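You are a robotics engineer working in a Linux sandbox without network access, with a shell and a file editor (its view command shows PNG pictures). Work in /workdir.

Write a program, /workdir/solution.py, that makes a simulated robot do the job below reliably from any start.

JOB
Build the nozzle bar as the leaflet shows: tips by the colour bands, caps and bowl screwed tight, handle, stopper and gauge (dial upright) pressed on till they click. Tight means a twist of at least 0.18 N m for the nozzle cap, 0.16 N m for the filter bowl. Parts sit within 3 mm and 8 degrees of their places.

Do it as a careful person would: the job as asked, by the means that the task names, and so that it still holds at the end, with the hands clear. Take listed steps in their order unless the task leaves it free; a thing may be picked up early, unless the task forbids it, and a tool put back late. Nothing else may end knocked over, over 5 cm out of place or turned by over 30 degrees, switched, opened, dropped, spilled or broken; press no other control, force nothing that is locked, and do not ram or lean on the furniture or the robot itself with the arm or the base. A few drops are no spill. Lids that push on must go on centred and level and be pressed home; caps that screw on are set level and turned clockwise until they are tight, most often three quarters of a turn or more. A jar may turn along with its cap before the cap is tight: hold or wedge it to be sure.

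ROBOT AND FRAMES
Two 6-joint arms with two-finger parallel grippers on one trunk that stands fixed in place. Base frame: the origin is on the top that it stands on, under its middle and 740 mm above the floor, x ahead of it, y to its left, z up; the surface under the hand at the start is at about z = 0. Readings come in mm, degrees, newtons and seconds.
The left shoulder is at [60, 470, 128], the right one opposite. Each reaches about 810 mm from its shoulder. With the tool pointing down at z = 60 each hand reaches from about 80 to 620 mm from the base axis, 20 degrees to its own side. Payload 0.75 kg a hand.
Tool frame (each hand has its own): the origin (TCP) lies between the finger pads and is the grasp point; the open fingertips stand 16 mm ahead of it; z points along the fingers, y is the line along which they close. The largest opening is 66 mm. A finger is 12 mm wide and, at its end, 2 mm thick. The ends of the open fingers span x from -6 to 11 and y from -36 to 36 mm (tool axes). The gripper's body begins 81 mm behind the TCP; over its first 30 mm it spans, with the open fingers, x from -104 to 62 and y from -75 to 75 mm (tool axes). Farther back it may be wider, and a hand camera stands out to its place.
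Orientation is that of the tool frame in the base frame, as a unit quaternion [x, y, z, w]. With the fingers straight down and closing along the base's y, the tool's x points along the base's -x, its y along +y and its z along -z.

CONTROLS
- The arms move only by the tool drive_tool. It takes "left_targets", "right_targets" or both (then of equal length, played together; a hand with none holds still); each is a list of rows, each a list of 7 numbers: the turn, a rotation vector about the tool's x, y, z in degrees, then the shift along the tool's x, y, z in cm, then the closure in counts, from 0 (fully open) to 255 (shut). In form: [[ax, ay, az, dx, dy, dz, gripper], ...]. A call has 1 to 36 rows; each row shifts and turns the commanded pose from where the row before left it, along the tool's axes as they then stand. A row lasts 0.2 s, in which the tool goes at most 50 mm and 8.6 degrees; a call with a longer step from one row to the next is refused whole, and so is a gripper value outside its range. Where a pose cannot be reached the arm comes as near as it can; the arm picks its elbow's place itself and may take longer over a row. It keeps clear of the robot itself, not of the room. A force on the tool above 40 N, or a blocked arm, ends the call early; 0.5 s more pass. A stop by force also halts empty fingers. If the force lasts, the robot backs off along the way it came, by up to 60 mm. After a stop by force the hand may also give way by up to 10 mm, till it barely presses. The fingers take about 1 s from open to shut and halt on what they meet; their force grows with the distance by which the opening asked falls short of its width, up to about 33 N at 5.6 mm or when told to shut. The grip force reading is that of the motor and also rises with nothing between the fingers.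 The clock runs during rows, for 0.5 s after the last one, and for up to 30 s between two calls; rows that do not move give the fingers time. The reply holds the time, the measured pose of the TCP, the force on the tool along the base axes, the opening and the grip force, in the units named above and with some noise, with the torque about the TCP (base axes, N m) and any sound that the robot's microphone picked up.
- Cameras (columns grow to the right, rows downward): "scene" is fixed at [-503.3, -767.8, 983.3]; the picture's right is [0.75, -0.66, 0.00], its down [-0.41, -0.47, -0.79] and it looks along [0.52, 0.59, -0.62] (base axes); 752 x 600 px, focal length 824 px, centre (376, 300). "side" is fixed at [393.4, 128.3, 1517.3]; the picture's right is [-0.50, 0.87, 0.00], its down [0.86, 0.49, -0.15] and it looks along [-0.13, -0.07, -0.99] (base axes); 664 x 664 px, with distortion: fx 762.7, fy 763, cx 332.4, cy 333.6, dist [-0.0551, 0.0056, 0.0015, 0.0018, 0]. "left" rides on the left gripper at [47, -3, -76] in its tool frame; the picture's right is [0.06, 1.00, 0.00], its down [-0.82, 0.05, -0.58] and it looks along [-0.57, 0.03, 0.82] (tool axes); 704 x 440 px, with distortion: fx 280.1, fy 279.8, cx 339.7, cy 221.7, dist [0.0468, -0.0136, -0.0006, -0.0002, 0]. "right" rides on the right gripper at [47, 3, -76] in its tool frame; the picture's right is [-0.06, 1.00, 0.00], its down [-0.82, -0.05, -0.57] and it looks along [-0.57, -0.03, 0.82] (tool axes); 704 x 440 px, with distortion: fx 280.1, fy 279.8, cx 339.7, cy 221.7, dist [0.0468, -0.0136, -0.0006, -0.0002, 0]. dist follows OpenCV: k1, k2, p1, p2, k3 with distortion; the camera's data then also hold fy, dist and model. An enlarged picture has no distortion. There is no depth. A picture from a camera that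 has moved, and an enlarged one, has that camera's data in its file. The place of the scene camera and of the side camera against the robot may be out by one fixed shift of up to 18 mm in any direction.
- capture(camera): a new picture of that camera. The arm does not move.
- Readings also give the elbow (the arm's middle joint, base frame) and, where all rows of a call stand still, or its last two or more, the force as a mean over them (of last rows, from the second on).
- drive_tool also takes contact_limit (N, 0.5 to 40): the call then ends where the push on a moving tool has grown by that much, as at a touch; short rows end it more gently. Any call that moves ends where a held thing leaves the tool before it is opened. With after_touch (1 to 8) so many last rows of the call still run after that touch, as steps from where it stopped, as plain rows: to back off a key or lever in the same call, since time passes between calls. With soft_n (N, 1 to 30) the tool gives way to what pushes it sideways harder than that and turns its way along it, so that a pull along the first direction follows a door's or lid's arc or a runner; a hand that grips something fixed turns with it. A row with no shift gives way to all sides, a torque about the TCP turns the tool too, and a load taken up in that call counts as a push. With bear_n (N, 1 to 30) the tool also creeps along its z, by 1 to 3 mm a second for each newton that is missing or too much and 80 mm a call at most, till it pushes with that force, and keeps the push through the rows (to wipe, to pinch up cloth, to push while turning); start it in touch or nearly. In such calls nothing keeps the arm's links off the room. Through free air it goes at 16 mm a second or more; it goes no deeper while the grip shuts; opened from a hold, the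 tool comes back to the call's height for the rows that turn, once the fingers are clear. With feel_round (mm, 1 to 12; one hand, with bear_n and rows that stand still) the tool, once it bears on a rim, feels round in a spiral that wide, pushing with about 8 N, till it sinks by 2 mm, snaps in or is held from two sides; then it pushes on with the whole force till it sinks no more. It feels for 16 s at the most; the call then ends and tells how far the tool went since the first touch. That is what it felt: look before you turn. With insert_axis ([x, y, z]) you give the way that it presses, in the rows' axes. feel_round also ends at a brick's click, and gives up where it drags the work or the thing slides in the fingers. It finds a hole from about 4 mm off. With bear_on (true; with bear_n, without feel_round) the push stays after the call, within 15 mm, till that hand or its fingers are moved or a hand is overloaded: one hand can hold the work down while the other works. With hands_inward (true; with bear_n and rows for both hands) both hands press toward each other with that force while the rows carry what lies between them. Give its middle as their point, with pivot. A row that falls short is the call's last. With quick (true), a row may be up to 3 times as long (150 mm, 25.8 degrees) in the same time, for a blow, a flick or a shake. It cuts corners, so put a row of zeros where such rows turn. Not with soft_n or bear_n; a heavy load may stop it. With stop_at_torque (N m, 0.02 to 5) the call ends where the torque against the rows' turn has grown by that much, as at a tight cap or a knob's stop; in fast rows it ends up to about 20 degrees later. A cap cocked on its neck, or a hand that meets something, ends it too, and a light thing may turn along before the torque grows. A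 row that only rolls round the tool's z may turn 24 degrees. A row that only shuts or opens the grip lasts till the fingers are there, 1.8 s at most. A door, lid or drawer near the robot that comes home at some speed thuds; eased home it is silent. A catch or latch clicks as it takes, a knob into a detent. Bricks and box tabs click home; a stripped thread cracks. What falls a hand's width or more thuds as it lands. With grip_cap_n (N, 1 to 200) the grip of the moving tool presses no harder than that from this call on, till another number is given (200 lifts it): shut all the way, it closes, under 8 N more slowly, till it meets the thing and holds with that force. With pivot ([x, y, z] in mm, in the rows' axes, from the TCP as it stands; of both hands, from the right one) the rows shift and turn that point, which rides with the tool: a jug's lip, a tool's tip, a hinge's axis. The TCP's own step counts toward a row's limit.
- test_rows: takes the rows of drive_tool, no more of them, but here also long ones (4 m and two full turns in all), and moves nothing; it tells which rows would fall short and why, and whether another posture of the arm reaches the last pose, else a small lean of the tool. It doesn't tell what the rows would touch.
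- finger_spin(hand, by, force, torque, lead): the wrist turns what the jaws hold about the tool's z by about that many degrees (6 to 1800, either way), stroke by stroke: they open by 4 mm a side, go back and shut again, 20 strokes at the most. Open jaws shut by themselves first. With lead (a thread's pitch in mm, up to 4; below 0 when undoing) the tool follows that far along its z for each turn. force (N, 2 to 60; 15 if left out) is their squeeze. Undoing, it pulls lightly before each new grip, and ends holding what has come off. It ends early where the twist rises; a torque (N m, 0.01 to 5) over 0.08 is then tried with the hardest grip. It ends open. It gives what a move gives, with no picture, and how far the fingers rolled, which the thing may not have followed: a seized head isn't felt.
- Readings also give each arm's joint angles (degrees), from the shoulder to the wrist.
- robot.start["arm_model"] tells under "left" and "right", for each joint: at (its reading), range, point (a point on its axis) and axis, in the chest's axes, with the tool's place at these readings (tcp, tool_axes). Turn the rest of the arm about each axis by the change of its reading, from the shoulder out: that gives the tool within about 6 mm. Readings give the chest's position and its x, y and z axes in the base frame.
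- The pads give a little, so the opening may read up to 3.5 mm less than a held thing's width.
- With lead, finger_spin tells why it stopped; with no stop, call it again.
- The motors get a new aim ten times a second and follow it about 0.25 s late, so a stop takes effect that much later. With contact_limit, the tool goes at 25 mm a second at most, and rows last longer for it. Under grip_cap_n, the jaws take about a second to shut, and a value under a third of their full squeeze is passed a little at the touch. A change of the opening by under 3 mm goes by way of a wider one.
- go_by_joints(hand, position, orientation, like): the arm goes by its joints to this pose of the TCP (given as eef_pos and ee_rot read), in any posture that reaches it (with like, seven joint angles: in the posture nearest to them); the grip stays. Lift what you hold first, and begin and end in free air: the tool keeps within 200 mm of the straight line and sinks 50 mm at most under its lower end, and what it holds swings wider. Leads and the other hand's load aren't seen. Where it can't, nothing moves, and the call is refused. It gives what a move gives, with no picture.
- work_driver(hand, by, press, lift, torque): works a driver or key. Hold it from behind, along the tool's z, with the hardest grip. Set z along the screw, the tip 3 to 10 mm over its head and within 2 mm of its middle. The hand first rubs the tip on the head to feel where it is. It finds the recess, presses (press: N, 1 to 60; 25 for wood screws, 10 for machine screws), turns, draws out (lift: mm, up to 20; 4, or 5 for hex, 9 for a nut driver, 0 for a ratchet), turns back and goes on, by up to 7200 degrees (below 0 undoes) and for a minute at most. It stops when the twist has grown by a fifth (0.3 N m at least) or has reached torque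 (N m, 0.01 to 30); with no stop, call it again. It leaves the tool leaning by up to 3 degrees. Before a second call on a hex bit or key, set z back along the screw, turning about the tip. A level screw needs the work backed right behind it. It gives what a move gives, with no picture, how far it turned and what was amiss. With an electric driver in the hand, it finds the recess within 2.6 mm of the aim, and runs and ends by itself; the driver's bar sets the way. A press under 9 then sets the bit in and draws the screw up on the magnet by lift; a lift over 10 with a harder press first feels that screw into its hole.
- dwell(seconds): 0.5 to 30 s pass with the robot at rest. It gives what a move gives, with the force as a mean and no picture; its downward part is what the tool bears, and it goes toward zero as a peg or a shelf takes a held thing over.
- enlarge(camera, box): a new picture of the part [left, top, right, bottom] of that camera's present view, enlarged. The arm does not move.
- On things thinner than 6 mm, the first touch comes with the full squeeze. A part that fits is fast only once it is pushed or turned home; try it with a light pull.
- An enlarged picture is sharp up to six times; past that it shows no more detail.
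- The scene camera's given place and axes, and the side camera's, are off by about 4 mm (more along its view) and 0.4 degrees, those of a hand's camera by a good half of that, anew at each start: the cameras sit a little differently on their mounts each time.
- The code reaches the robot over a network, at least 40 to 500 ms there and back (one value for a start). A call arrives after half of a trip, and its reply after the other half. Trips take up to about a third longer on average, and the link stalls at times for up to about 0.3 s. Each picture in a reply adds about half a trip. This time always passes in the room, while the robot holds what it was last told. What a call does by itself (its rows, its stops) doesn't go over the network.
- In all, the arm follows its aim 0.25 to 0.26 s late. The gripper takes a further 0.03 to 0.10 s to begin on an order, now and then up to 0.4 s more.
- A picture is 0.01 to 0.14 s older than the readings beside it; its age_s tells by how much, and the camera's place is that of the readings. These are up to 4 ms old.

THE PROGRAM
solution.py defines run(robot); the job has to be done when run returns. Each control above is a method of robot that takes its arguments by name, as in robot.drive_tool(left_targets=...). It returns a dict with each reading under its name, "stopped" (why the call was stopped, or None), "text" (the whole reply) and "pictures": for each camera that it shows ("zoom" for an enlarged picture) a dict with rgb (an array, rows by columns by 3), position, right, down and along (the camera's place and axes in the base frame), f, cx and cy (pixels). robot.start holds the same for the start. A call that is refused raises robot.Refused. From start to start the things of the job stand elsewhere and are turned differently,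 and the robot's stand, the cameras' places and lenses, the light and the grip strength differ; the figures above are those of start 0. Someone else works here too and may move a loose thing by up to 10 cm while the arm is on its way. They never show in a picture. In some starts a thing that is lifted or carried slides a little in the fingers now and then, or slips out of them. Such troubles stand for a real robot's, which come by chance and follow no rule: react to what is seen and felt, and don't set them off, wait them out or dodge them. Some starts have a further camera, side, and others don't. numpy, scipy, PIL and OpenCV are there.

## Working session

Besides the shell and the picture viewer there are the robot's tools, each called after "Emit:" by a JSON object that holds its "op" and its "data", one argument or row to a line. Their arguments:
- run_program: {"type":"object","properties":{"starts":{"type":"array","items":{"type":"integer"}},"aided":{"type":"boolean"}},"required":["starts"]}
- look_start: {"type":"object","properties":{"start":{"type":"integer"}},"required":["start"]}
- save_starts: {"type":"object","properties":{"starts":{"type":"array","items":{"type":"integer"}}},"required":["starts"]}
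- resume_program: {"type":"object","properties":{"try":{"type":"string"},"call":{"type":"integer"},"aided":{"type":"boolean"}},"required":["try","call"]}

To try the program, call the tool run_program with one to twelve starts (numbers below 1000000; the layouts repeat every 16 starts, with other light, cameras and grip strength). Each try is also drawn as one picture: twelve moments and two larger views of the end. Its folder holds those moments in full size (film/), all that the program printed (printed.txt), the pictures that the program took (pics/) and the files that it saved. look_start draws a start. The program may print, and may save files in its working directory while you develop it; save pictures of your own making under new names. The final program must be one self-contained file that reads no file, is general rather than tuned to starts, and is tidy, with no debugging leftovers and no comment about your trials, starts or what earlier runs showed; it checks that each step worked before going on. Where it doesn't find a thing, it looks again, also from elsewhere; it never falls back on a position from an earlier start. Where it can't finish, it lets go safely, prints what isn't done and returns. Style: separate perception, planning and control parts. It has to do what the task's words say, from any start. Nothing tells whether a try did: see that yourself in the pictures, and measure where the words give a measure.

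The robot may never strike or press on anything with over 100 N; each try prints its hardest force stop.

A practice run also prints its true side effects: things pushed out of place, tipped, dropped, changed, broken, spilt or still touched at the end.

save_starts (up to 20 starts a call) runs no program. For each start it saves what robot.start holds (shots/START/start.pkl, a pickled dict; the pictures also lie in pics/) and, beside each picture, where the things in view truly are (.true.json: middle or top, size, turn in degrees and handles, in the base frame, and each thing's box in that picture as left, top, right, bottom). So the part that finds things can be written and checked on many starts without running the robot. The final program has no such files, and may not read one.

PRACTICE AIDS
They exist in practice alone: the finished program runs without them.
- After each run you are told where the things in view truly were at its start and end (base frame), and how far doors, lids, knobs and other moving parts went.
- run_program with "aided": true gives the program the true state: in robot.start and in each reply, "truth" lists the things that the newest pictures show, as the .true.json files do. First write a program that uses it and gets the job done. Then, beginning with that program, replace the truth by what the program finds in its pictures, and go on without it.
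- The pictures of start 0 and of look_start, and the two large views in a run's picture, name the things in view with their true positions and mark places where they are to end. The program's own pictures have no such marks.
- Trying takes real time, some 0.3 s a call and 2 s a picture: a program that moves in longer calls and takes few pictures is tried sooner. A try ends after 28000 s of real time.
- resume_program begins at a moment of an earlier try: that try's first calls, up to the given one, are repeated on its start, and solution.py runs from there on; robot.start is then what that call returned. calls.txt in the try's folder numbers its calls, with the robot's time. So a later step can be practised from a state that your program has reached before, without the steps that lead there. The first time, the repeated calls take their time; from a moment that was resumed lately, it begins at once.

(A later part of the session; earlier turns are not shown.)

Emit:
{"op": "run_program", "data": {
  "starts": [96,110,97,101]
}}

```text
start 96: the program ran to its end; ended at 1669 s after 966 calls; force stops 0; side effects: none; picture: runs/033_start96/film.png
truly, at the start (base frame, mm): strainer middle [107.0, 161.0, 16.0], turned 35.0 degrees; strainer middle [453.0, 75.0, 16.0], turned 58.0 degrees; strainer middle [138.0, 17.0, 16.0], turned 44.0 degrees; strainer middle [268.0, -390.0, 16.0], turned 162.0 degrees; blue nozzle tip middle [310.0, 233.0, 13.0], turned 104.0 degrees; blue nozzle tip middle [298.0, -90.0, 13.0], turned -14.0 degrees; yellow nozzle tip middle [318.0, 185.0, 13.0], turned 144.0 degrees; yellow nozzle tip middle [185.0, 16.0, 13.0], turned -104.0 degrees; filter screen middle [446.0, 262.0, 29.0], turned -154.0 degrees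; nozzle cap middle [219.0, 457.0, 12.0], turned -47.0 degrees; nozzle cap middle [313.0, 363.0, 12.0], turned -161.0 degrees; nozzle cap middle [297.0, -269.0, 12.0], turned 55.0 degrees; nozzle cap middle [147.0, -261.0, 12.0], turned -154.0 degrees; filter bowl middle [405.0, 519.0, 30.0], turned -80.0 degrees; valve handle middle [415.0, -152.0, 8.0], turned 41.0 degrees; pressure gauge middle [323.0, 50.0, 20.0], turned -85.0 degrees
truly, at the end (base frame, mm): strainer middle [371.0, 200.0, 70.0], turned 117.0 degrees; strainer middle [369.0, 129.0, 70.0], turned 61.0 degrees; strainer middle [370.0, 60.0, 70.0], turned 67.0 degrees; strainer middle [370.0, -9.0, 70.0], turned 149.0 degrees; blue nozzle tip middle [370.0, 200.0, 92.0], turned 149.0 degrees; blue nozzle tip middle [370.0, -10.0, 92.0], turned -37.0 degrees; yellow nozzle tip middle [370.0, 130.0, 92.0], turned 142.0 degrees; yellow nozzle tip middle [370.0, 60.0, 92.0], turned -84.0 degrees; filter screen middle [370.0, 340.0, 85.0], turned -134.0 degrees; nozzle cap middle [370.0, 130.0, 80.0], turned -77.0 degrees; nozzle cap middle [370.0, 200.0, 80.0], turned -149.0 degrees; nozzle cap middle [370.0, -10.0, 80.0], turned 42.0 degrees; nozzle cap middle [370.0, 60.0, 80.0], turned 178.0 degrees; filter bowl middle [370.0, 340.0, 88.0], turned -126.0 degrees; valve handle middle [370.0, 265.0, 72.0], turned 90.0 degrees; pressure gauge middle [370.0, -80.0, 74.0], turned -90.0 degrees
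nozzle cap 3: the nozzle cap isn't where it was
The nozzle bar is built.

start 110: the program ran to its end; ended at 1536 s after 912 calls; force stops 0; side effects: none; picture: runs/033_start110/film.png
truly, at the start (base frame, mm): strainer middle [236.0, 384.0, 16.0], turned 110.0 degrees; strainer middle [322.0, 266.0, 16.0], turned -68.0 degrees; strainer middle [135.0, -372.0, 16.0], turned -59.0 degrees; strainer middle [338.0, -137.0, 16.0], turned -45.0 degrees; blue nozzle tip middle [50.0, 149.0, 13.0], turned 178.0 degrees; blue nozzle tip middle [68.0, -156.0, 13.0], turned 88.0 degrees; yellow nozzle tip middle [107.0, 116.0, 13.0], turned 51.0 degrees; yellow nozzle tip middle [70.0, -94.0, 13.0], turned -128.0 degrees; filter screen middle [6.0, 192.0, 29.0], turned 139.0 degrees; nozzle cap middle [158.0, 289.0, 12.0], turned 53.0 degrees; nozzle cap middle [92.0, 333.0, 12.0], turned -76.0 degrees; nozzle cap middle [-14.0, -263.0, 12.0], turned 168.0 degrees; nozzle cap middle [138.0, -309.0, 12.0], turned -27.0 degrees; filter bowl middle [374.0, 398.0, 30.0], turned 87.0 degrees; valve handle middle [209.0, -309.0, 8.0], turned 126.0 degrees; pressure gauge middle [218.0, -73.0, 15.0], turned 77.0 degrees
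truly, at the end (base frame, mm): strainer middle [269.0, 100.0, 70.0], turned 21.0 degrees; strainer middle [269.0, 30.0, 70.0], turned -94.0 degrees; strainer middle [270.0, -110.0, 70.0], turned -116.0 degrees; strainer middle [270.0, -39.0, 70.0], turned -92.0 degrees; blue nozzle tip middle [270.0, 100.0, 92.0], turned -93.0 degrees; blue nozzle tip middle [270.0, -110.0, 92.0], turned 58.0 degrees; yellow nozzle tip middle [269.0, 30.0, 92.0], turned 51.0 degrees; yellow nozzle tip middle [270.0, -40.0, 92.0], turned 147.0 degrees; filter screen middle [269.0, 240.0, 85.0], turned -123.0 degrees; nozzle cap middle [270.0, 100.0, 80.0], turned 94.0 degrees; nozzle cap middle [270.0, 30.0, 80.0], turned -18.0 degrees; nozzle cap middle [270.0, -40.0, 80.0], turned 4.0 degrees; nozzle cap middle [270.0, -110.0, 80.0], turned -108.0 degrees; filter bowl middle [270.0, 240.0, 88.0], turned 51.0 degrees; valve handle middle [270.0, 165.0, 72.0], turned -89.0 degrees; pressure gauge middle [270.0, -180.0, 74.0], turned -90.0 degrees
strainer 1: the strainer isn't where it was
The nozzle bar is built.

start 97: the program ran to its end; ended at 1602 s after 1124 calls; force stops 0; side effects: none; picture: runs/033_start97/film.png
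truly, at the start (base frame, mm): strainer middle [129.0, 112.0, 16.0], turned 7.0 degrees; strainer middle [209.0, 145.0, 16.0], turned 136.0 degrees; strainer middle [369.0, 68.0, 16.0], turned 86.0 degrees; strainer middle [135.0, -316.0, 16.0], turned -153.0 degrees; blue nozzle tip middle [220.0, 249.0, 13.0], turned -84.0 degrees; blue nozzle tip middle [256.0, -114.0, 13.0], turned 144.0 degrees; yellow nozzle tip middle [341.0, 220.0, 13.0], turned -10.0 degrees; yellow nozzle tip middle [346.0, -39.0, 13.0], turned 173.0 degrees; filter screen middle [432.0, 523.0, 29.0], turned 138.0 degrees; nozzle cap middle [452.0, 350.0, 12.0], turned -76.0 degrees; nozzle cap middle [447.0, 444.0, 12.0], turned -46.0 degrees; nozzle cap middle [207.0, -201.0, 12.0], turned 132.0 degrees; nozzle cap middle [190.0, -316.0, 12.0], turned -12.0 degrees; filter bowl middle [601.0, 341.0, 30.0], turned -142.0 degrees; valve handle middle [342.0, -284.0, 8.0], turned -170.0 degrees; pressure gauge middle [203.0, 70.0, 20.0], turned 105.0 degrees
truly, at the end (base frame, mm): strainer middle [420.0, 10.0, 70.0], turned 45.0 degrees; strainer middle [419.0, 150.0, 70.0], turned -157.0 degrees; strainer middle [420.0, 80.0, 70.0], turned 87.0 degrees; strainer middle [420.0, -60.0, 70.0], turned 156.0 degrees; blue nozzle tip middle [420.0, 150.0, 92.0], turned -44.0 degrees; blue nozzle tip middle [420.0, -60.0, 92.0], turned 146.0 degrees; yellow nozzle tip middle [420.0, 80.0, 92.0], turned -21.0 degrees; yellow nozzle tip middle [419.0, 10.0, 92.0], turned 164.0 degrees; filter screen middle [420.0, 289.0, 85.0], turned 135.0 degrees; nozzle cap middle [420.0, 80.0, 80.0], turned 114.0 degrees; nozzle cap middle [420.0, 150.0, 80.0], turned -127.0 degrees; nozzle cap middle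 [420.0, 10.0, 80.0], turned 96.0 degrees; nozzle cap middle [420.0, -60.0, 80.0], turned -134.0 degrees; filter bowl middle [420.0, 290.0, 88.0], turned -156.0 degrees; valve handle middle [420.0, 215.0, 72.0], turned -90.0 degrees; pressure gauge middle [420.0, -130.0, 74.0], turned -90.0 degrees
nozzle cap 2: the fingers have lost the part
nozzle cap 3: the nozzle cap isn't where it was
stopper: the stopper isn't where it was
The nozzle bar is built.

start 101: the program ran to its end; ended at 2362 s after 1186 calls; force stops 0; side effects: none; picture: runs/033_start101/film.png
truly, at the start (base frame, mm): strainer middle [154.0, 159.0, 16.0], turned 98.0 degrees; strainer middle [327.0, 316.0, 16.0], turned -120.0 degrees; strainer middle [186.0, -163.0, 16.0], turned 49.0 degrees; strainer middle [410.0, 10.0, 16.0], turned -6.0 degrees; blue nozzle tip middle [201.0, 180.0, 13.0], turned 101.0 degrees; blue nozzle tip middle [286.0, -148.0, 13.0], turned -12.0 degrees; yellow nozzle tip middle [203.0, 90.0, 13.0], turned -61.0 degrees; yellow nozzle tip middle [179.0, -120.0, 13.0], turned -126.0 degrees; filter screen middle [418.0, 105.0, 29.0], turned 166.0 degrees; nozzle cap middle [67.0, 254.0, 12.0], turned -31.0 degrees; nozzle cap middle [197.0, 357.0, 12.0], turned -28.0 degrees; nozzle cap middle [113.0, -183.0, 12.0], turned -66.0 degrees; nozzle cap middle [389.0, -443.0, 12.0], turned -144.0 degrees; filter bowl middle [475.0, 425.0, 30.0], turned -1.0 degrees; valve handle middle [367.0, -323.0, 8.0], turned 127.0 degrees; pressure gauge middle [245.0, 5.0, 26.0], turned -90.0 degrees
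truly, at the end (base frame, mm): strainer middle [370.0, 30.0, 70.0], turned 124.0 degrees; strainer middle [371.0, 99.0, 70.0], turned -93.0 degrees; strainer middle [369.0, -110.0, 70.0], turned 45.0 degrees; strainer middle [370.0, -39.0, 70.0], turned -7.0 degrees; blue nozzle tip middle [370.0, 99.0, 92.0], turned 115.0 degrees; blue nozzle tip middle [369.0, -110.0, 92.0], turned -20.0 degrees; yellow nozzle tip middle [369.0, 30.0, 92.0], turned -65.0 degrees; yellow nozzle tip middle [370.0, -39.0, 92.0], turned -174.0 degrees; filter screen middle [371.0, 239.0, 85.0], turned 170.0 degrees; nozzle cap middle [370.0, 30.0, 80.0], turned -116.0 degrees; nozzle cap middle [370.0, 100.0, 80.0], turned -6.0 degrees; nozzle cap middle [370.0, -40.0, 80.0], turned -141.0 degrees; nozzle cap middle [370.0, -110.0, 80.0], turned 110.0 degrees; filter bowl middle [370.0, 240.0, 88.0], turned -88.0 degrees; valve handle middle [370.0, 165.0, 72.0], turned 90.0 degrees; pressure gauge middle [370.0, -180.0, 74.0], turned -89.0 degrees
pressure gauge: the pressure gauge isn't where it was
pressure gauge: the pressure gauge isn't where it was
pressure gauge: no pressure gauge is to be found
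pressure gauge: the pressure gauge isn't where it was
The nozzle bar is built.
```

```bash
cd /workdir/dev; ls ../runs/033_start101/; ls ../runs/033_start101/pics/*.png | wc -l; grep -n -v drive_tool ../runs/033_start101/calls.txt | awk '{print $2,$3,$5}' | tail -230 | tr '\n' ';' | cut -c1-5200
```

```text
calls.txt
film
film.png
pics
printed.txt
solution.py
313
427.3 s ;432.0 s ;439.2 s ;442.5 s ;444.4 s ;447.1 s ;450.9 s ;459.4 s ;460.3 s ;461.6 s ;463.9 s ;471.0 s ;475.0 s ;476.7 s ;486.1 s ;493.6 s ;502.9 s ;508.0 s ;512.7 s ;517.7 s ;535.9 s ;539.7 s ;542.6 s ;545.4 s ;612.1 s ;617.1 s ;618.0 s ;621.2 s ;627.2 s ;631.6 s ;639.0 s ;646.3 s ;653.1 s ;655.9 s ;658.6 s ;668.2 s ;676.7 s ;680.5 s ;683.4 s ;686.1 s ;755.9 s ;766.2 s ;767.2 s ;770.6 s ;777.5 s ;781.6 s ;784.4 s ;789.3 s ;797.0 s ;798.6 s ;801.4 s ;812.5 s ;816.5 s ;819.0 s ;822.8 s ;825.8 s ;828.9 s ;899.3 s ;904.5 s ;905.3 s ;908.4 s ;920.1 s ;924.2 s ;931.5 s ;934.0 s ;943.3 s ;949.4 s ;956.7 s ;963.0 s ;965.4 s ;969.7 s ;972.3 s ;975.2 s ;1051.5 s ;1061.2 s ;1062.0 s ;1065.7 s ;1078.2 s ;1081.2 s ;1083.1 s ;1090.8 s ;1094.9 s ;1099.9 s ;1101.3 s ;1104.2 s ;1111.4 s ;1115.1 s ;1122.7 s ;1127.5 s ;1135.5 s ;1142.7 s ;1146.3 s ;1150.0 s ;1152.6 s ;1155.4 s ;1235.9 s ;1245.9 s ;1246.8 s ;1252.2 s ;1258.3 s ;1264.5 s ;1264.8 s ;1285.0 s ;1286.0 s ;1289.6 s ;1296.8 s ;1301.0 s ;1301.5 s ;1306.7 s ;1307.1 s ;1311.7 s ;1312.1 s ;1319.3 s ;1319.8 s ;1327.1 s ;1327.6 s ;1331.1 s ;1331.6 s ;1336.8 s ;1348.0 s ;1348.7 s ;1352.7 s ;1363.2 s ;1367.5 s ;1372.8 s ;1376.5 s ;1383.5 s ;1389.2 s ;1390.2 s ;1404.1 s ;1416.7 s ;1430.0 s ;1441.6 s ;1442.5 s ;1455.0 s ;1467.5 s ;1480.9 s ;1490.7 s ;1494.8 s ;1501.4 s ;1508.9 s ;1517.2 s ;1530.8 s ;1545.2 s ;1558.7 s ;1574.6 s ;1587.3 s ;1591.6 s ;1596.6 s ;1605.9 s ;1618.0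 s ;1633.5 s ;1638.2 s ;1645.8 s ;1655.0 s ;1662.8 s ;1667.9 s ;1676.5 s ;1683.6 s ;1692.0 s ;1698.9 s ;1712.8 s ;1724.4 s ;1730.8 s ;1738.3 s ;1746.7 s ;1755.5 s ;1763.5 s ;1779.1 s ;1795.2 s ;1810.8 s ;1829.2 s ;1850.2 s ;1864.3 s ;1871.2 s ;1876.3 s ;1883.7 s ;1892.4 s ;1899.7 s ;1904.7 s ;1917.5 s ;1931.8 s ;1942.1 s ;1948.1 s ;1954.1 s ;1960.1 s ;1966.6 s ;1973.4 s ;1980.8 s ;1995.1 s ;2005.9 s ;2016.6 s ;2031.0 s ;2041.2 s ;2047.3 s ;2057.3 s ;2071.8 s ;2086.0 s ;2099.3 s ;2112.6 s ;2126.2 s ;2136.1 s ;2144.1 s ;2151.2 s ;2157.1 s ;2162.9 s ;2168.3 s ;2177.8 s ;2191.8 s ;2201.6 s ;2207.7 s ;2214.2 s ;2221.9 s ;2232.4 s ;2239.2 s ;2252.5 s ;2265.8 s ;2267.0 s ;2281.0 s ;2293.8 s ;2307.3 s ;2319.6 s ;2321.1 s ;2325.7 s ;2335.0 s ;2339.1 s ;2346.6 s ;2348.2 s ;2354.2 s ;2358.0 s ;
```

```bash
cd /workdir; ls; ls runs | tail -20; cat runs/033_start101/printed.txt; wc -l src/*
```

```text
dev
pics
runs
shots
solution.py
src
src_bak_025
src_bak_026
src_bak_030
src_bak_032
start0
030_start72
030_start74
030_start76
030_start79
031_start66
031_start68
031_start72
031_start74
032_start80
032_start83
032_start86
032_start88
032_start91
032_start92
032_start93
032_start94
033_start101
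033_start110
033_start96
033_start97
pressure gauge: the pressure gauge isn't where it was
pressure gauge: the pressure gauge isn't where it was
pressure gauge: no pressure gauge is to be found
pressure gauge: the pressure gauge isn't where it was
The nozzle bar is built.
    19 src/00_head.py
   103 src/10_geometry.py
   164 src/20_solids.py
   169 src/30_models.py
   263 src/40_fit.py
   108 src/50_survey.py
   216 src/55_parts.py
   130 src/57_world.py
    61 src/60_linkage.py
   486 src/65_planner.py
   275 src/70_arm.py
   162 src/75_crew.py
    66 src/78_turner.py
   429 src/80_fitter.py
   126 src/90_job.py
  2777 total
```

```bash
cd /workdir; cat src/75_crew* src/57_world*
```

```text
# ======================================================================================
# Control: getting about and looking about
# ======================================================================================

def side_of(arm):
    return 1 if arm.hand == "left" else -1


def own_side(arm, x, y, z, turn_deg=0):
    """A pose with the fingers straight down, given for the left arm and mirrored for the right."""
    return frame((x, y * side_of(arm), z), rot(EZ * turn_deg * DEG * side_of(arm)) @ np.diag([-1, 1, -1]))


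def parking(arm):
    return own_side(arm, 290, 440, 260)


class Crew:
    """Both arms with what they know of the table: they get about and look about, one at a time."""

    def __init__(self, robot):
        self.robot = robot
        self.arms = [Arm(robot, hand) for hand in ("left", "right")]
        self.cameras = [name for name in ("scene", "side") if name in robot.start["pictures"]]
        self.world = World()
        self.planner = Planner(self.world, self.arms)

    # ----- getting about

    def travel(self, arm, goal, load=None):
        for other in self.arms:
            if other is not arm:
                self.park(other)
        self.move(arm, goal, load)

    def park(self, arm):
        if np.linalg.norm(arm.miss(parking(arm), (0, 0, 0))) > 60:
            self.move(arm, parking(arm))

    def move(self, arm, goal, load=None):
        goal = within_reach(arm, goal)
        path = None if goal is None else self.planner.route(arm, goal, load)
        if path is None:
            raise Setback("no clear way for the arm")
        stopped = arm.follow(path)
        if stopped:
            self.planner.failures += [(arm, goal), (arm, backed(goal, -50))]
            raise Setback(stopped)

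    # ----- the survey

    def fixed_views(self):
        return [View(self.robot.capture(camera=name)["pictures"][name]) for name in self.cameras]

    def survey(self):
        """Finds the bar, the rack and the leaflet, and calibrates both arms on the bar."""
        for arm in self.arms:
            arm.swing_to(parking(arm))
            arm.find_mount()
        fixed_views, world = self.fixed_views(), self.world
        world.spot_bar(fixed_views)
        views = [self.first_sight(arm) for arm in self.arms]
        world.spot_furniture(fixed_views + views)
        for posts in (((110, 170, -60), (200, 160, 90)), ((20, 220, 10), (150, 220, -120))):
            for arm, (y, z, turn) in itertools.product(self.arms, posts):
                for x in (-20, -70, -120):
                    with contextlib.suppress(Setback):
                        self.travel(arm, world.bar @ own_side(arm, x, y, z, turn))
                        views.append(self.calibrated_picture(arm))
                        break
            world.base = blend(*(arm.base for arm in self.arms), 0.5)
            if world.fit_furniture(views):
                break
        for view in views[len(self.arms):]:
            world.take_stock(view)

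    def first_sight(self, arm):
        """Looks at the bar from high up and calibrates on it; if need be, spots it anew from there."""
        world = self.world
        for anew, (x, y, turn) in itertools.product((False, True), ((220, 200, -10), (160, 300, -35), (300, 330, -60))):
            arm.swing_to(own_side(arm, x, y, 250, turn))
            view = arm.picture()
            if anew and arm is self.arms[0]:
                world.spot_bar([view])
            found = fit_about(view, world.bar_model, world.bar, arm.uncertainty(world.bar), 35)
            if found.score > (0.38 if anew else 0.3) and found.count > 100:
                arm.calibrate(world.bar, found)
                view.camera = arm.camera
                arm.swing_to(parking(arm))
                return view
        raise Setback("the bar can't be found")

    def calibrated_picture(self, arm):
        """A wide picture; if it shows enough of the bar, the arm is calibrated on it."""
        view = arm.picture()
        found = self.world.fit_bar(view, arm.uncertainty(self.world.bar))
        if found.score > 0.3 and found.count > 150:
            arm.calibrate(self.world.bar, found)
            view.camera = arm.camera
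        return view

    # ----- finding parts

    def look_at(self, point, distance, away_from=None):
        """Takes stock about a point, if an arm can look there."""
        arm, tool = self.planner.vantage(np.asarray(point, float), distance, away_from=away_from)
        if arm:
            self.travel(arm, tool)
            arm.open_to(FULL_OPENING)
            self.world.take_stock(self.calibrated_picture(arm))

    def search(self, enough, near=None, thorough=False):
        """Looks over the table until enough is found, if possible beginning near a point. A thorough
        search also looks closer, from two sides, and under the bar."""
        def rows(xs, ys):
            return [np.array([x, y, BEAM_FOOT]) for number, y in enumerate(ys) for x in xs[::1 if number % 2 else -1]]

        looks = [(0, point, 180, None) for point in rows((130, 330, 530), (470, 200, -200, -470))]
        if thorough:
            close = rows((60, 200, 340, 480, 620), np.arange(540, -541, -180))
            looks += [(delay, point, 130, side) for delay, side in ((60, EX), (160, -EX)) for point in close]
            looks += [(100, carry(self.world.bar, (0, y, 6)), 110, None) for y in np.linspace(-225, 225, 4)]
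        if near is not None:
            looks.sort(key=lambda look: look[0] + np.linalg.norm(look[1] - near))
        obstacles = Obstacles(self.world.furniture)
        for _, point, distance, away_from in looks:
            if enough():
                return
            if obstacles.gap(point[None], np.zeros(1)) > -15:
                with contextlib.suppress(Setback):
                    self.look_at(point, distance, away_from)

    def examine(self, arm, part):
        """Looks closely at a part that is expected under the hand; what is found takes its place."""
        world = self.world
        view = arm.close_up([part.middle])
        if world.in_pocket(part) and pocket_is_filled(view, world.rack, world.solids(part)) is not False:
            return part
        world.forget(part)
        kinds = [kind for kind in KINDS if kind.paint == part.kind.paint]
        found = recognise(view, view.pixels(part.middle), kinds, world.solids(), world.rack, closely=True)
        if found:
            read_dial(view, found)
            world.loose.append(found)
        else:
            world.mirages.append(part)
        return found

    def pinpoint(self, arm, part):
        """The pose of a part just under the fingers, as this arm sees it."""
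        world = self.world
        view = arm.close_up([part.middle])
        if world.in_pocket(part):
            found = fit(view, RACK, world.rack, arm.uncertainty(world.rack), part.solids)
            found.pose = found.pose @ STOPPER_POCKET
        else:
            found = refit(view, part, world.solids(part), 4 if part in world.fitted else 3)
        if found.score < 0.15 or np.linalg.norm(carry(found.pose, part.kind.middle) - part.middle) > 11:
            raise Setback(f"the {part.kind.name} has moved")
        return found.pose
class Clutter:
    """The places on the table that pictures have covered and never shown bare: things without a model."""
    STEP, HEIGHT = 15, 70

    def __init__(self):
        xs, ys = np.arange(*TABLE_XS, self.STEP), np.arange(*TABLE_YS, self.STEP)
        self.cells = grid(xs, ys, [0]).reshape(len(xs), len(ys), 3)
        self.seen, self.bare = np.zeros((2, len(xs), len(ys)), bool)
        self.points = np.zeros((0, 3))

    def note(self, view, known):
        pixels, sights = view.pixels(self.cells), unit(self.cells - view.eye)
        seen = view.holds(pixels) & (sights[..., 2] < -0.25)
        seen[seen] = view.cast(known, sights[seen])[3] < 0
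        self.seen |= seen
        self.bare |= seen & (paint_map(tone(view.colours(pixels)), "table") > 0.9)
        points = self.cells[cv2.morphologyEx(np.uint8(self.seen & ~self.bare), cv2.MORPH_OPEN, np.ones((3, 3))) > 0]
        self.points = points[distance_to(known, points + 25 * EZ) > 20] if len(points) else points


class World:
    """What is known of the table: the fixed things, the parts in the bar and the loose parts."""

    def __init__(self):
        self.base = np.eye(4)
        self.bar = self.bands = self.bar_model = self.rack = self.leaflet = None
        self.fitted, self.loose, self.mirages = [], [], []
        self.clutter = Clutter()

    # ----- the fixed things

    def spot_bar(self, views):
        self.bar = spot_bar(views)
        self.read_bands(views)

    def read_bands(self, views):
        self.bands = band_colours(views, self.bar)
        self.bar_model = bar_solids(self.bands)

    def spot_furniture(self, views):
        views = [view.without(placed(self.bar_model, self.bar)) for view in views]
        self.leaflet = spot_leaflet(views)
        rack = spot_rack([view.without(placed(LEAFLET, self.leaflet)) for view in views])
        self.rack = rack @ frame(R=rot(EZ * np.pi * (rack[:3, 1] @ self.bar[:3, 1] < 0)))

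    def fit_furniture(self, views):
        """Tells whether the views show the rack and the leaflet well."""
        self.read_bands(views)
        self.spot_furniture(views)
        bar = placed(self.bar_model, self.bar)
        self.rack, rack_points = fit_level(views, RACK, self.rack, 8, 1.5, bar)
        self.leaflet, leaflet_points = fit_level(views, LEAFLET, self.leaflet, 15, 4, bar)
        return rack_points > 400 and leaflet_points > 120

    def follow_rack(self, view):
        """Keeps up with the rack, which may get pushed along with what stands in it."""
        others = [entry for entry in self.solids() if entry[0] not in RACK]
        if len(Outline(view, RACK, self.rack, others, 5, 0.2).points) > 120:
            found = fit_about(view, RACK, self.rack, spread((6, 6, 1.5), (0.3, 0.3, 1.5)), 20, others)
            level = frame((*found.pose[:2, 3], 0), rot(EZ * heading(found.pose[:3, 0])))
            if found.score > 0.42 and np.linalg.norm(change(self.rack, level) * (1, 1, 0, 0, 0, 200)) > 4:
                for part in self.loose:
                    if beside_rack(self.rack, part.middle) < 0:
                        part.pose = level @ inverse(self.rack) @ part.pose
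                self.rack = level

    @property
    def furniture(self):
        return [entry for solids, pose in ((ROBOT, self.base), (RACK, self.rack), (LEAFLET, self.leaflet))
                if pose is not None for entry in placed(solids, pose)]

    def solids(self, without=None, loose=True):
        parts = self.fitted + (self.loose if loose else [])
        return (self.furniture + placed(self.bar_model, self.bar)
                + [entry for part in parts if part is not without for entry in part.solids])

    def fit_bar(self, view, covariance, others=(), guess=None):
        parts = [entry for part in self.fitted + self.loose for entry in part.solids]
        return fit(view, self.bar_model, self.bar if guess is None else guess, covariance,
                   self.furniture + parts + list(others))

    def under_bar(self, point):
        x, y, z = carry(inverse(self.bar), point)
        return abs(x) < BEAM_HALF and BEAM_YS[0] < y < BEAM_YS[1] and z < BEAM_FOOT - 4

    # ----- the parts

    def forget(self, part):
        self.loose = [other for other in self.loose if other is not part]
        self.fitted = [other for other in self.fitted if other is not part]

    def is_plausible(self, part):
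        """Whether a loose part can be where it seems: within reach, not inside a fixed thing, and
        not where a close look has twice shown none."""
        fixed = [entry for entry in self.solids(loose=False) if entry[0] not in RACK]
        points = np.vstack([carry(part.pose, part.kind.corners), part.middle])
        return (min(np.linalg.norm(part.middle - carry(self.base, foot)) for foot in ARM_FEET) < 760
                and distance_to(fixed, points).min() > -7
                and sum(other.kind is part.kind and np.linalg.norm(other.middle - part.middle) < 40
                        for other in self.mirages) < 2)

    def note(self, part):
        """Adds a loose part, unless a nearer camera has seen one in that place."""
        rivals = [other for other in self.loose
                  if np.linalg.norm(other.middle - part.middle) < 0.5 * (other.kind.width + part.kind.width)]
        if all(other.seen_from > part.seen_from for other in rivals):
            self.loose = [other for other in self.loose if other not in rivals] + [part]

    def in_pocket(self, part):
        return part.kind is STOPPER and np.linalg.norm(change(self.rack @ STOPPER_POCKET, part.pose)[:3]) < 8

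    def take_stock(self, view):
        """Brings the list of loose parts up to date with a view."""
        self.follow_rack(view)
        fixed = self.solids(loose=False)
        self.loose = [part for part in self.loose if not is_gone(view, part, fixed)]
        filled = pocket_is_filled(view, self.rack, fixed)
        if filled is not None:
            self.loose = [part for part in self.loose if not self.in_pocket(part)]
            self.loose += [Part(STOPPER, self.rack @ STOPPER_POCKET, 0)] if filled else []
        for kinds, pixel in blobs(view, fixed):
            if not any(part.kind in kinds and part.seen_from < np.linalg.norm(part.middle - view.eye) + 20
                       and np.linalg.norm(view.ground(pixel, part.middle[2]) - part.middle)
                       < part.kind.reach + 0.025 * np.linalg.norm(part.middle - view.eye)
                       for part in self.loose):
                others = [entry for part in self.loose if part.kind not in kinds for entry in part.solids]
                part = recognise(view, pixel, kinds, fixed + others, self.rack)
                if part and self.is_plausible(part):
                    self.note(part)
        self.clutter.note(view, self.solids())
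```

```bash
cd /workdir; cat src/80_fitter* 
```

```text
# ======================================================================================
# Control: handling the parts
# ======================================================================================

BUMP = 15  # N, at which a hand that reaches for a part stops


@dataclass(eq=False)
class Step:
    """A part to go into a socket at y along the bar. The heights are those of its foot: where it
    has to pass a rim, where it comes to rest by itself and where it is home."""
    name: str
    kind: Kind
    y: float
    rims: tuple
    rest: float
    home: float
    finish: str = ""
    covers: "Step" = None
    part: Part = None
    done: bool = False
    last_seen: np.ndarray = None
    tries: int = 0
    pressed: bool = False  # whether its part has been pressed since it was put on
    wound: float = 0.0  # the angle by which its part has been screwed on

    @property
    def entry(self):
        return self.rims[0]

    @property
    def is_due(self):
        return not self.covers or self.covers.done


class Fitter:
    def __init__(self, crew):
        self.crew, self.world, self.planner = crew, crew.world, crew.planner
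        self.grasp = self.load = None

    @property
    def held(self):
        return Part(self.load.kind, self.grasp.arm.tool @ self.grasp.hold, dial_read=self.load.dial_read)

    # ----- picking up

    def approach(self, part, plan):
        """Looks at a part until the plan gives a grasp for what is seen, and goes over it; tells the part
        as it was seen last, and the grasp if there is one."""
        seen_by = None
        for _ in range(4):
            grasp = self.reachable_grasp(part, plan, seen_by)
            if grasp:
                arm, hover = grasp.arm, backed(grasp.tool(part.pose), 50)
                offset = change(arm.tool, hover)
                if arm is seen_by and np.linalg.norm(offset[:3]) < 25 and np.linalg.norm(offset[3:]) < 25 * DEG:
                    return part, grasp
                if angle_between(part.middle - carry(hover, arm.mount[:3, 3]), -EZ) > 38 * DEG:
                    if arm is seen_by:
                        self.crew.travel(arm, hover)
                        self.crew.calibrated_picture(arm)
                        return part, grasp
                    arm, hover = self.planner.vantage(part.middle, 75, [arm])
            elif seen_by:
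                break
            else:
                arm, hover = self.planner.vantage(part.middle, 75)
            if not arm:
                break
            self.crew.travel(arm, hover)
            arm.open_to(FULL_OPENING if not grasp else max(grasp.opening, 40))
            kind, seen_by = part.kind, arm
            part = self.look_again(arm, part)
            if not part or part.kind is not kind:
                self.planner.failures += [(arm, hover), (arm, backed(hover, -50))]
                raise Setback(f"the {kind.name} isn't where it was")
        return part, None

    def reachable_grasp(self, part, plan, arm):
        """The plan's grasp; for an arm that is over the part, one that its controller allows."""
        for _ in range(12):
            grasp = plan(part)
            if not grasp or grasp.arm is not arm:
                return grasp
            tool = grasp.tool(part.pose)
            if not near_robot(self.crew.arms, part.middle) or arm.can_reach([backed(tool, 50), tool], grasp.opening):
                return grasp
            self.planner.barred.append((arm, tool))
        return None

    def look_again(self, arm, part):
        view = self.crew.calibrated_picture(arm)
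        if part in self.world.fitted:
            return part
        self.world.take_stock(view)
        near = [other for other in self.world.loose if other.kind.paint == part.kind.paint
                and np.linalg.norm(other.middle - part.middle) < 25]
        return self.crew.examine(arm, near[0] if near else part)

    def close_in(self, part, grasp):
        """From over a part, brings the open fingers round it and shuts them; tells where it is."""
        arm, kind = grasp.arm, part.kind
        self.planner.failures.append((arm, grasp.tool(part.pose)))
        arm.open_to(grasp.opening)
        if arm.glide(backed(grasp.tool(part.pose), 24), 14.0, contact_limit=BUMP):
            raise Setback(f"the hand has met something over the {kind.name}")
        pose = self.crew.pinpoint(arm, part)
        pose = upright(pose) if part in self.world.fitted else pose
        goal = grasp.tool(pose)
        arm.settle(backed(goal, 20), kind.pad, sideways=1.5, upward=5)
        if self.reach_down(arm, goal, kind.pad):
            arm.grip()
            if arm.opening > grasp.width + 2 and kind.deepest > 0:
                arm.open_to(grasp.opening)
                self.reach_down(arm, frame(2 * pose[:3, 2]) @ arm.tool, kind.pad)
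                arm.grip()
            if grasp.width - 4.5 < arm.opening < grasp.width + 2:
                grasp.hold, grasp.score = between_fingers(inverse(arm.tool) @ pose, kind), 0
                self.planner.failures.pop()
                return Part(kind, pose, dial_read=part.dial_read)
            if arm.opening < 4 and part in self.world.loose:
                self.world.forget(part)
        arm.open_to(grasp.opening)
        raise Setback(f"the fingers haven't got the {kind.name} as they should")

    def reach_down(self, arm, goal, point):
        """Lowers the open fingers to a pose, or to the table if that is as low; tells whether they got there."""
        touch = arm.push + 4
        for _ in range(2):
            if arm.miss(goal, point)[2] < -4 and arm.push < touch + 3:
                arm.follow(arm.line(goal), 8.0, contact_limit=BUMP)
        if arm.miss(goal, point)[2] < -4:
            return False
        on_table = carry(goal, grid(PAD_XS, [0], [PAD_END]))[:, 2].min() < 1.5
        arm.settle(goal, point, sideways=0.8 if on_table else 1.3, upward=1.3, most_push=touch)
        for _ in range(3 * on_table):
            if arm.push < touch - 1:
                arm.shift(-1.5 * EZ, 1)
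        return True

    def shove(self, part):
        """Moves a loose part out of a tight place, if that can be done."""
        shove = self.planner.shove(part) if part in self.world.loose else None
        self.world.forget(part)
        if not shove:
            return
        arm, start = shove.arm, shove.start
        self.planner.failures.append((arm, start))
        self.crew.travel(arm, backed(start, 40))
        arm.open_to(shove.opening)
        self.crew.calibrated_picture(arm)
        arm.glide(backed(start, 8), 10.0)
        arm.settle(start, (0, 0, PAD_END), sideways=1.2, upward=1.5)
        if shove.pinches:
            arm.grip()
        arm.glide(frame(shove.stroke) @ start, 10.0)
        arm.open_to(shove.opening)
        self.back_off(arm)
        self.world.loose.append(Part(part.kind, frame(shove.stroke) @ part.pose))

    def pick(self, part, step):
        step.last_seen = part.middle
        part, grasp = self.approach(part, lambda part: self.planner.choose_grasp(part, step))
        if not grasp:
            self.shove(part)
            raise Setback(f"the {part.kind.name} can't be gripped where it lay")
        gripped = self.close_in(part, grasp)
        self.world.forget(part)
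        self.grasp, self.load, step.part = grasp, gripped, None
        grasp.arm.glide(self.planner.way_out(grasp, part), 12.0)
        self.check_grip()
        self.see_load(grasp.arm.close_up([self.held.middle]), either_way_up=part.kind in (CAP, HANDLE))

    @property
    def has_load(self):
        return bool(self.load) and self.grasp.arm.opening > self.grasp.width - 7

    def check_grip(self):
        if not self.has_load:
            raise Setback(f"the {self.load.kind.name} has slipped from the fingers")

    def see_load(self, view, either_way_up=False):
        """Measures how the part sits in the fingers, which shade it; it may have slid or pivoted."""
        grasp, held, others = self.grasp, self.held, self.world.solids()
        axes = grasp.arm.tool @ frame(held.kind.pad)

        def fit_from(guess, shift, turn):
            return fit(view, held.kind.solids, guess, spread_at(guess, axes, shift, turn), others,
                       slack=held.kind.slack, shade=1.0)

        found = fit_from(held.pose, (1, 0.5, 1.2), (0.7, 1.2, 3))
        pivots = (0,) if found.score > max(0.62 * grasp.score, 0.25) else (0, -13, 13, -26, 26)
        guesses = [axes @ frame(R=rot(EY * pivot * DEG)) @ inverse(axes) @ held.pose for pivot in pivots]
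        options = [fit_from(guess, (3, 0.7, 5), (1.5, 10, 10)) for guess in guesses]
        found = max((option for option in options if option.score > 1.15 * found.score + 0.03
                     and option.count > 0.7 * found.count), key=lambda option: option.score, default=found)
        if either_way_up:
            over = fit_from(found.pose @ held.kind.flip, 1, 1.5)
            found = over if over.score > 1.04 * found.score + 0.005 else found
        self.load.pose, grasp.score = found.pose, max(grasp.score, found.score)
        read_dial(view, self.load)
        grasp.hold = inverse(grasp.arm.tool) @ self.load.pose

    # ----- putting down

    def carry_to(self, pose):
        self.crew.travel(self.grasp.arm, self.grasp.tool(pose), Part(self.load.kind, self.grasp.hold))
        self.check_grip()

    def release(self):
        """Opens the fingers and backs off; tells where the part was let go."""
        arm, part = self.grasp.arm, self.held
        self.grasp = self.load = None
        arm.open_to(arm.opening + 11)
        self.back_off(arm)
        return part

    def back_off(self, arm):
        arm.glide(backed(arm.tool, 38), 12.0)

    def set_down(self, pose):
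        """Looks whether a spot on the table is free, and if so puts the held part there."""
        arm, kind = self.grasp.arm, self.load.kind
        self.carry_to(lifted(pose, 66))
        view = arm.picture()
        self.see_load(arm.close_up([self.held.middle]))
        view.riders += placed(kind.solids, inverse(arm.mount) @ self.grasp.hold)
        self.world.take_stock(view)
        if not self.planner.has_room(self.grasp, kind, pose):
            return False
        arm.settle(self.grasp.tool(lifted(pose, 6)), self.grasp.hold[:3, 3], sideways=3, upward=3)
        arm.glide(self.grasp.tool(lifted(pose, -3.5)), 3.0)
        self.check_grip()
        self.release()
        self.world.loose.append(Part(kind, pose))
        return True

    def sight_socket(self, step):
        """Measures the held part and the bar in one picture; tells the bar's pose. If the part hides
        much of the bar, a wide picture helps."""
        arm, world = self.grasp.arm, self.world
        view = arm.close_up([self.held.middle, carry(world.bar, (0, step.y, step.entry - 15))])
        self.see_load(view)
        doubt = arm.uncertainty(world.bar)
        found = world.fit_bar(view, doubt, self.held.solids)
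        if found.count < 300:
            wide = world.fit_bar(arm.picture(), doubt, self.held.solids)
            if wide.score > 0.2:
                doubt = np.linalg.inv(np.linalg.inv(doubt) + 0.5 * wide.information)
                found = world.fit_bar(view, doubt, self.held.solids, wide.pose)
        if found.score < 0.12:
            raise Setback("the socket can't be made out")
        return found.pose

    def aim(self, step, turn, height):
        """Brings the held part over its socket, with its foot at this height, until a picture shows it there;
        tells the bar's pose."""
        arm = self.grasp.arm
        for _ in range(4):
            bar = self.sight_socket(step)
            goal, foot = self.grasp.tool(bar @ frame((0, step.y, height), turn)), self.grasp.hold[:3, 3]
            if not within_range(arm.angles_for(goal), -4 * DEG):
                raise Setback("the socket is out of reach")
            miss = np.linalg.norm(arm.miss(goal, foot) * (1, 1, 0.2))
            arm.settle(goal, foot, sideways=0.5, upward=2.5)
            if miss < 1.2:
                break
        self.check_grip()
        return bar

    def insert(self, step, pose):
        """Takes the held part past each rim of its socket in turn; tells whether it went in."""
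        arm, last = self.grasp.arm, step.rims[-1]
        turn = (inverse(self.world.bar) @ pose)[:3, :3]

        def foot():
            return (inverse(bar) @ self.held.pose)[2, 3]

        def lower(distance):
            goal = frame(-distance * bar[:3, 2]) @ arm.tool
            if abs(distance) < 16:
                arm.trim(goal, self.grasp.hold[:3, 3], True, 4.0)
            else:
                arm.follow(arm.line(goal), 4.0)
            self.check_grip()

        self.carry_to(lifted(pose, step.entry + 18 - step.rest))
        step.last_seen = self.held.middle
        for rim in step.rims:
            below, past = max(rim - 8, step.rest - 2), max(rim - 3.2, (rim + step.rest) / 2)
            for attempt in range(3):
                bar = self.aim(step, turn, rim + 4)
                lower(foot() - below)
                if foot() > past and attempt and rim == last and lean(self.grasp.hold) < 26 * DEG:
                    arm.feel_in(-bar[:3, 2])
                    lower(foot() - below)
                if foot() < past:
                    break
                lower(below - rim - 6)
            else:
                break
        else:
            if below > step.rest:
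                lower(foot() - step.rest + 2)
            bar = self.sight_socket(step)
            offset = carry(inverse(bar) @ self.held.pose, (0, 0, last - foot()))[:2] - (0, step.y)
            if foot() < (last + step.rest) / 2 + 1 and np.linalg.norm(offset) < 3.5:
                return True
        lower(foot() - step.entry - 14)
        return False

    def press(self, arm):
        """Pushes down till something clicks or the force is high, and eases off."""
        pushed = 0
        while not arm.latched and arm.push < 30 and pushed < 50:
            if arm.shift(-4 * EZ, 2):
                return
            pushed += 4
        while pushed > 0 and arm.push > 9:
            way = min(0.5 * arm.push, pushed)
            arm.shift(way * EZ, 3)
            pushed -= way

    def deliver(self, step, socket=True):
        """Takes the held part to its socket, or to where it can be gripped better."""
        arm = self.grasp.arm
        for _ in range(3):
            placing = self.planner.choose_placing(self.grasp, step, self.load.turn_known, socket)
            arm.latched = False
            if not placing:
                break
            if not placing.in_socket:
                if self.set_down(placing.pose):
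                    return
            elif self.insert(step, placing.pose):
                step.pressed = (step.finish == "press" and is_turned_right(self.held, self.world.bar)
                                and lean(self.grasp.hold) < 15 * DEG)
                if step.pressed:
                    self.press(arm)
                self.inspect(arm, step, self.release())
                if step.finish != "screw":
                    step.done = self.is_home(step) and (arm.latched or not step.finish)
                return
        raise Setback(f"the {step.kind.name} doesn't go in")

    def inspect(self, arm, step, part):
        """Sees how a part that was let go sits in its socket and whether the one under it is there, and notes that."""
        world, kind = self.world, step.kind
        world.forget(step.part)
        step.part, step.last_seen = None, part.middle
        view = arm.close_up([part.middle])
        bar = world.fit_bar(view, arm.uncertainty(world.bar), part.solids).pose
        view.camera = world.bar @ inverse(bar) @ view.camera
        pose = world.bar @ inverse(bar) @ part.pose
        seated = world.bar @ frame((0, step.y, step.rest), rot(EZ * heading((inverse(world.bar) @ pose)[:3, 0])))
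        found = max((fit(view, kind.solids, guess, spread_at(guess, guess @ frame((0, 0, step.entry - step.rest)),
                                                             (0.7, 0.7, 3), (turn, turn, 5)), world.solids(), slack=kind.slack)
                     for guess, turn in ((seated, 1), (pose, 3))), key=lambda option: option.score)
        if found.score < 0.12:
            raise Setback(f"the {kind.name} isn't in its socket")
        step.part = Part(kind, found.pose)
        read_dial(view, step.part)
        world.fitted.append(step.part)
        under = step.covers
        if under and under.part and not step.wound and is_missing(view, under.part, world.solids(under.part)):
            world.forget(under.part)
            under.part, under.done = None, False
            raise Setback(f"the {under.kind.name} under it has come off")

    def revisit(self, step, part):
        """Looks whether a part is in its step's socket, and notes what is seen."""
        arm, tool = self.planner.vantage(carry(self.world.bar, (0, step.y, step.rest + step.kind.height)), 45)
        if arm:
            self.crew.travel(arm, tool)
            arm.open_to(FULL_OPENING)
            step.done = False
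            self.inspect(arm, step, part)
            step.done = not step.finish and self.is_home(step)

    def is_home(self, step):
        pose = inverse(self.world.bar) @ step.part.pose
        return pose[2, 3] < step.home + 2.5 and tilt(pose) < 6 * DEG

    # ----- making fast

    def grip_seated(self, step, style=PLAIN):
        def plan(part):
            grasps = self.planner.grasps(part, self.planner.obstacles(part), PITCHES[:4], style)
            return min(grasps, key=lambda grasp: grasp.cost + lean(grasp.hold) / DEG, default=None)

        step.part.pose = upright(step.part.pose)
        part, grasp = self.approach(step.part, plan)
        if not grasp:
            raise Setback(f"no way to grip the {part.kind.name}")
        return self.close_in(part, grasp), grasp

    def screw(self, step):
        """Screws a part on till it is tight; what an earlier try has wound on is undone first."""
        part, grasp = self.grip_seated(step, DEEP)
        arm, due = grasp.arm, (step.rest - step.home) / THREAD_PITCH * 2 * np.pi
        stroke = self.planner.stroke(arm, step.part, min(grasp.width + 9, FULL_OPENING))
        if stroke[1] - stroke[0] < 30 * DEG:
            self.planner.failures.append((arm, arm.tool))
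            raise Setback(f"no room to turn the {step.kind.name}")
        turner = Turner(arm, grasp.width, stroke, step.wound)
        try:
            if step.wound:
                turner.undo()
            tight = turner.screw_on(1.5 * due)
        finally:
            step.wound = turner.wound
            arm.open_to(grasp.opening)
        self.back_off(arm)
        self.inspect(arm, step, Part(part.kind, lifted(part.pose, step.home - part.pose[2, 3])))
        step.done = tight and step.wound > 0.6 * due and self.is_home(step)
        if not step.done:
            raise Setback(f"the {step.kind.name} isn't tight and home yet")

    def press_home(self, step):
        part, grasp = self.grip_seated(step)
        arm = grasp.arm
        self.grasp, self.load, step.pressed, arm.latched = grasp, part, True, False
        self.press(arm)
        self.inspect(arm, step, self.release())
        step.done = arm.latched and self.is_home(step)
        if not step.done:
            raise Setback(f"the {step.kind.name} hasn't clicked")
```

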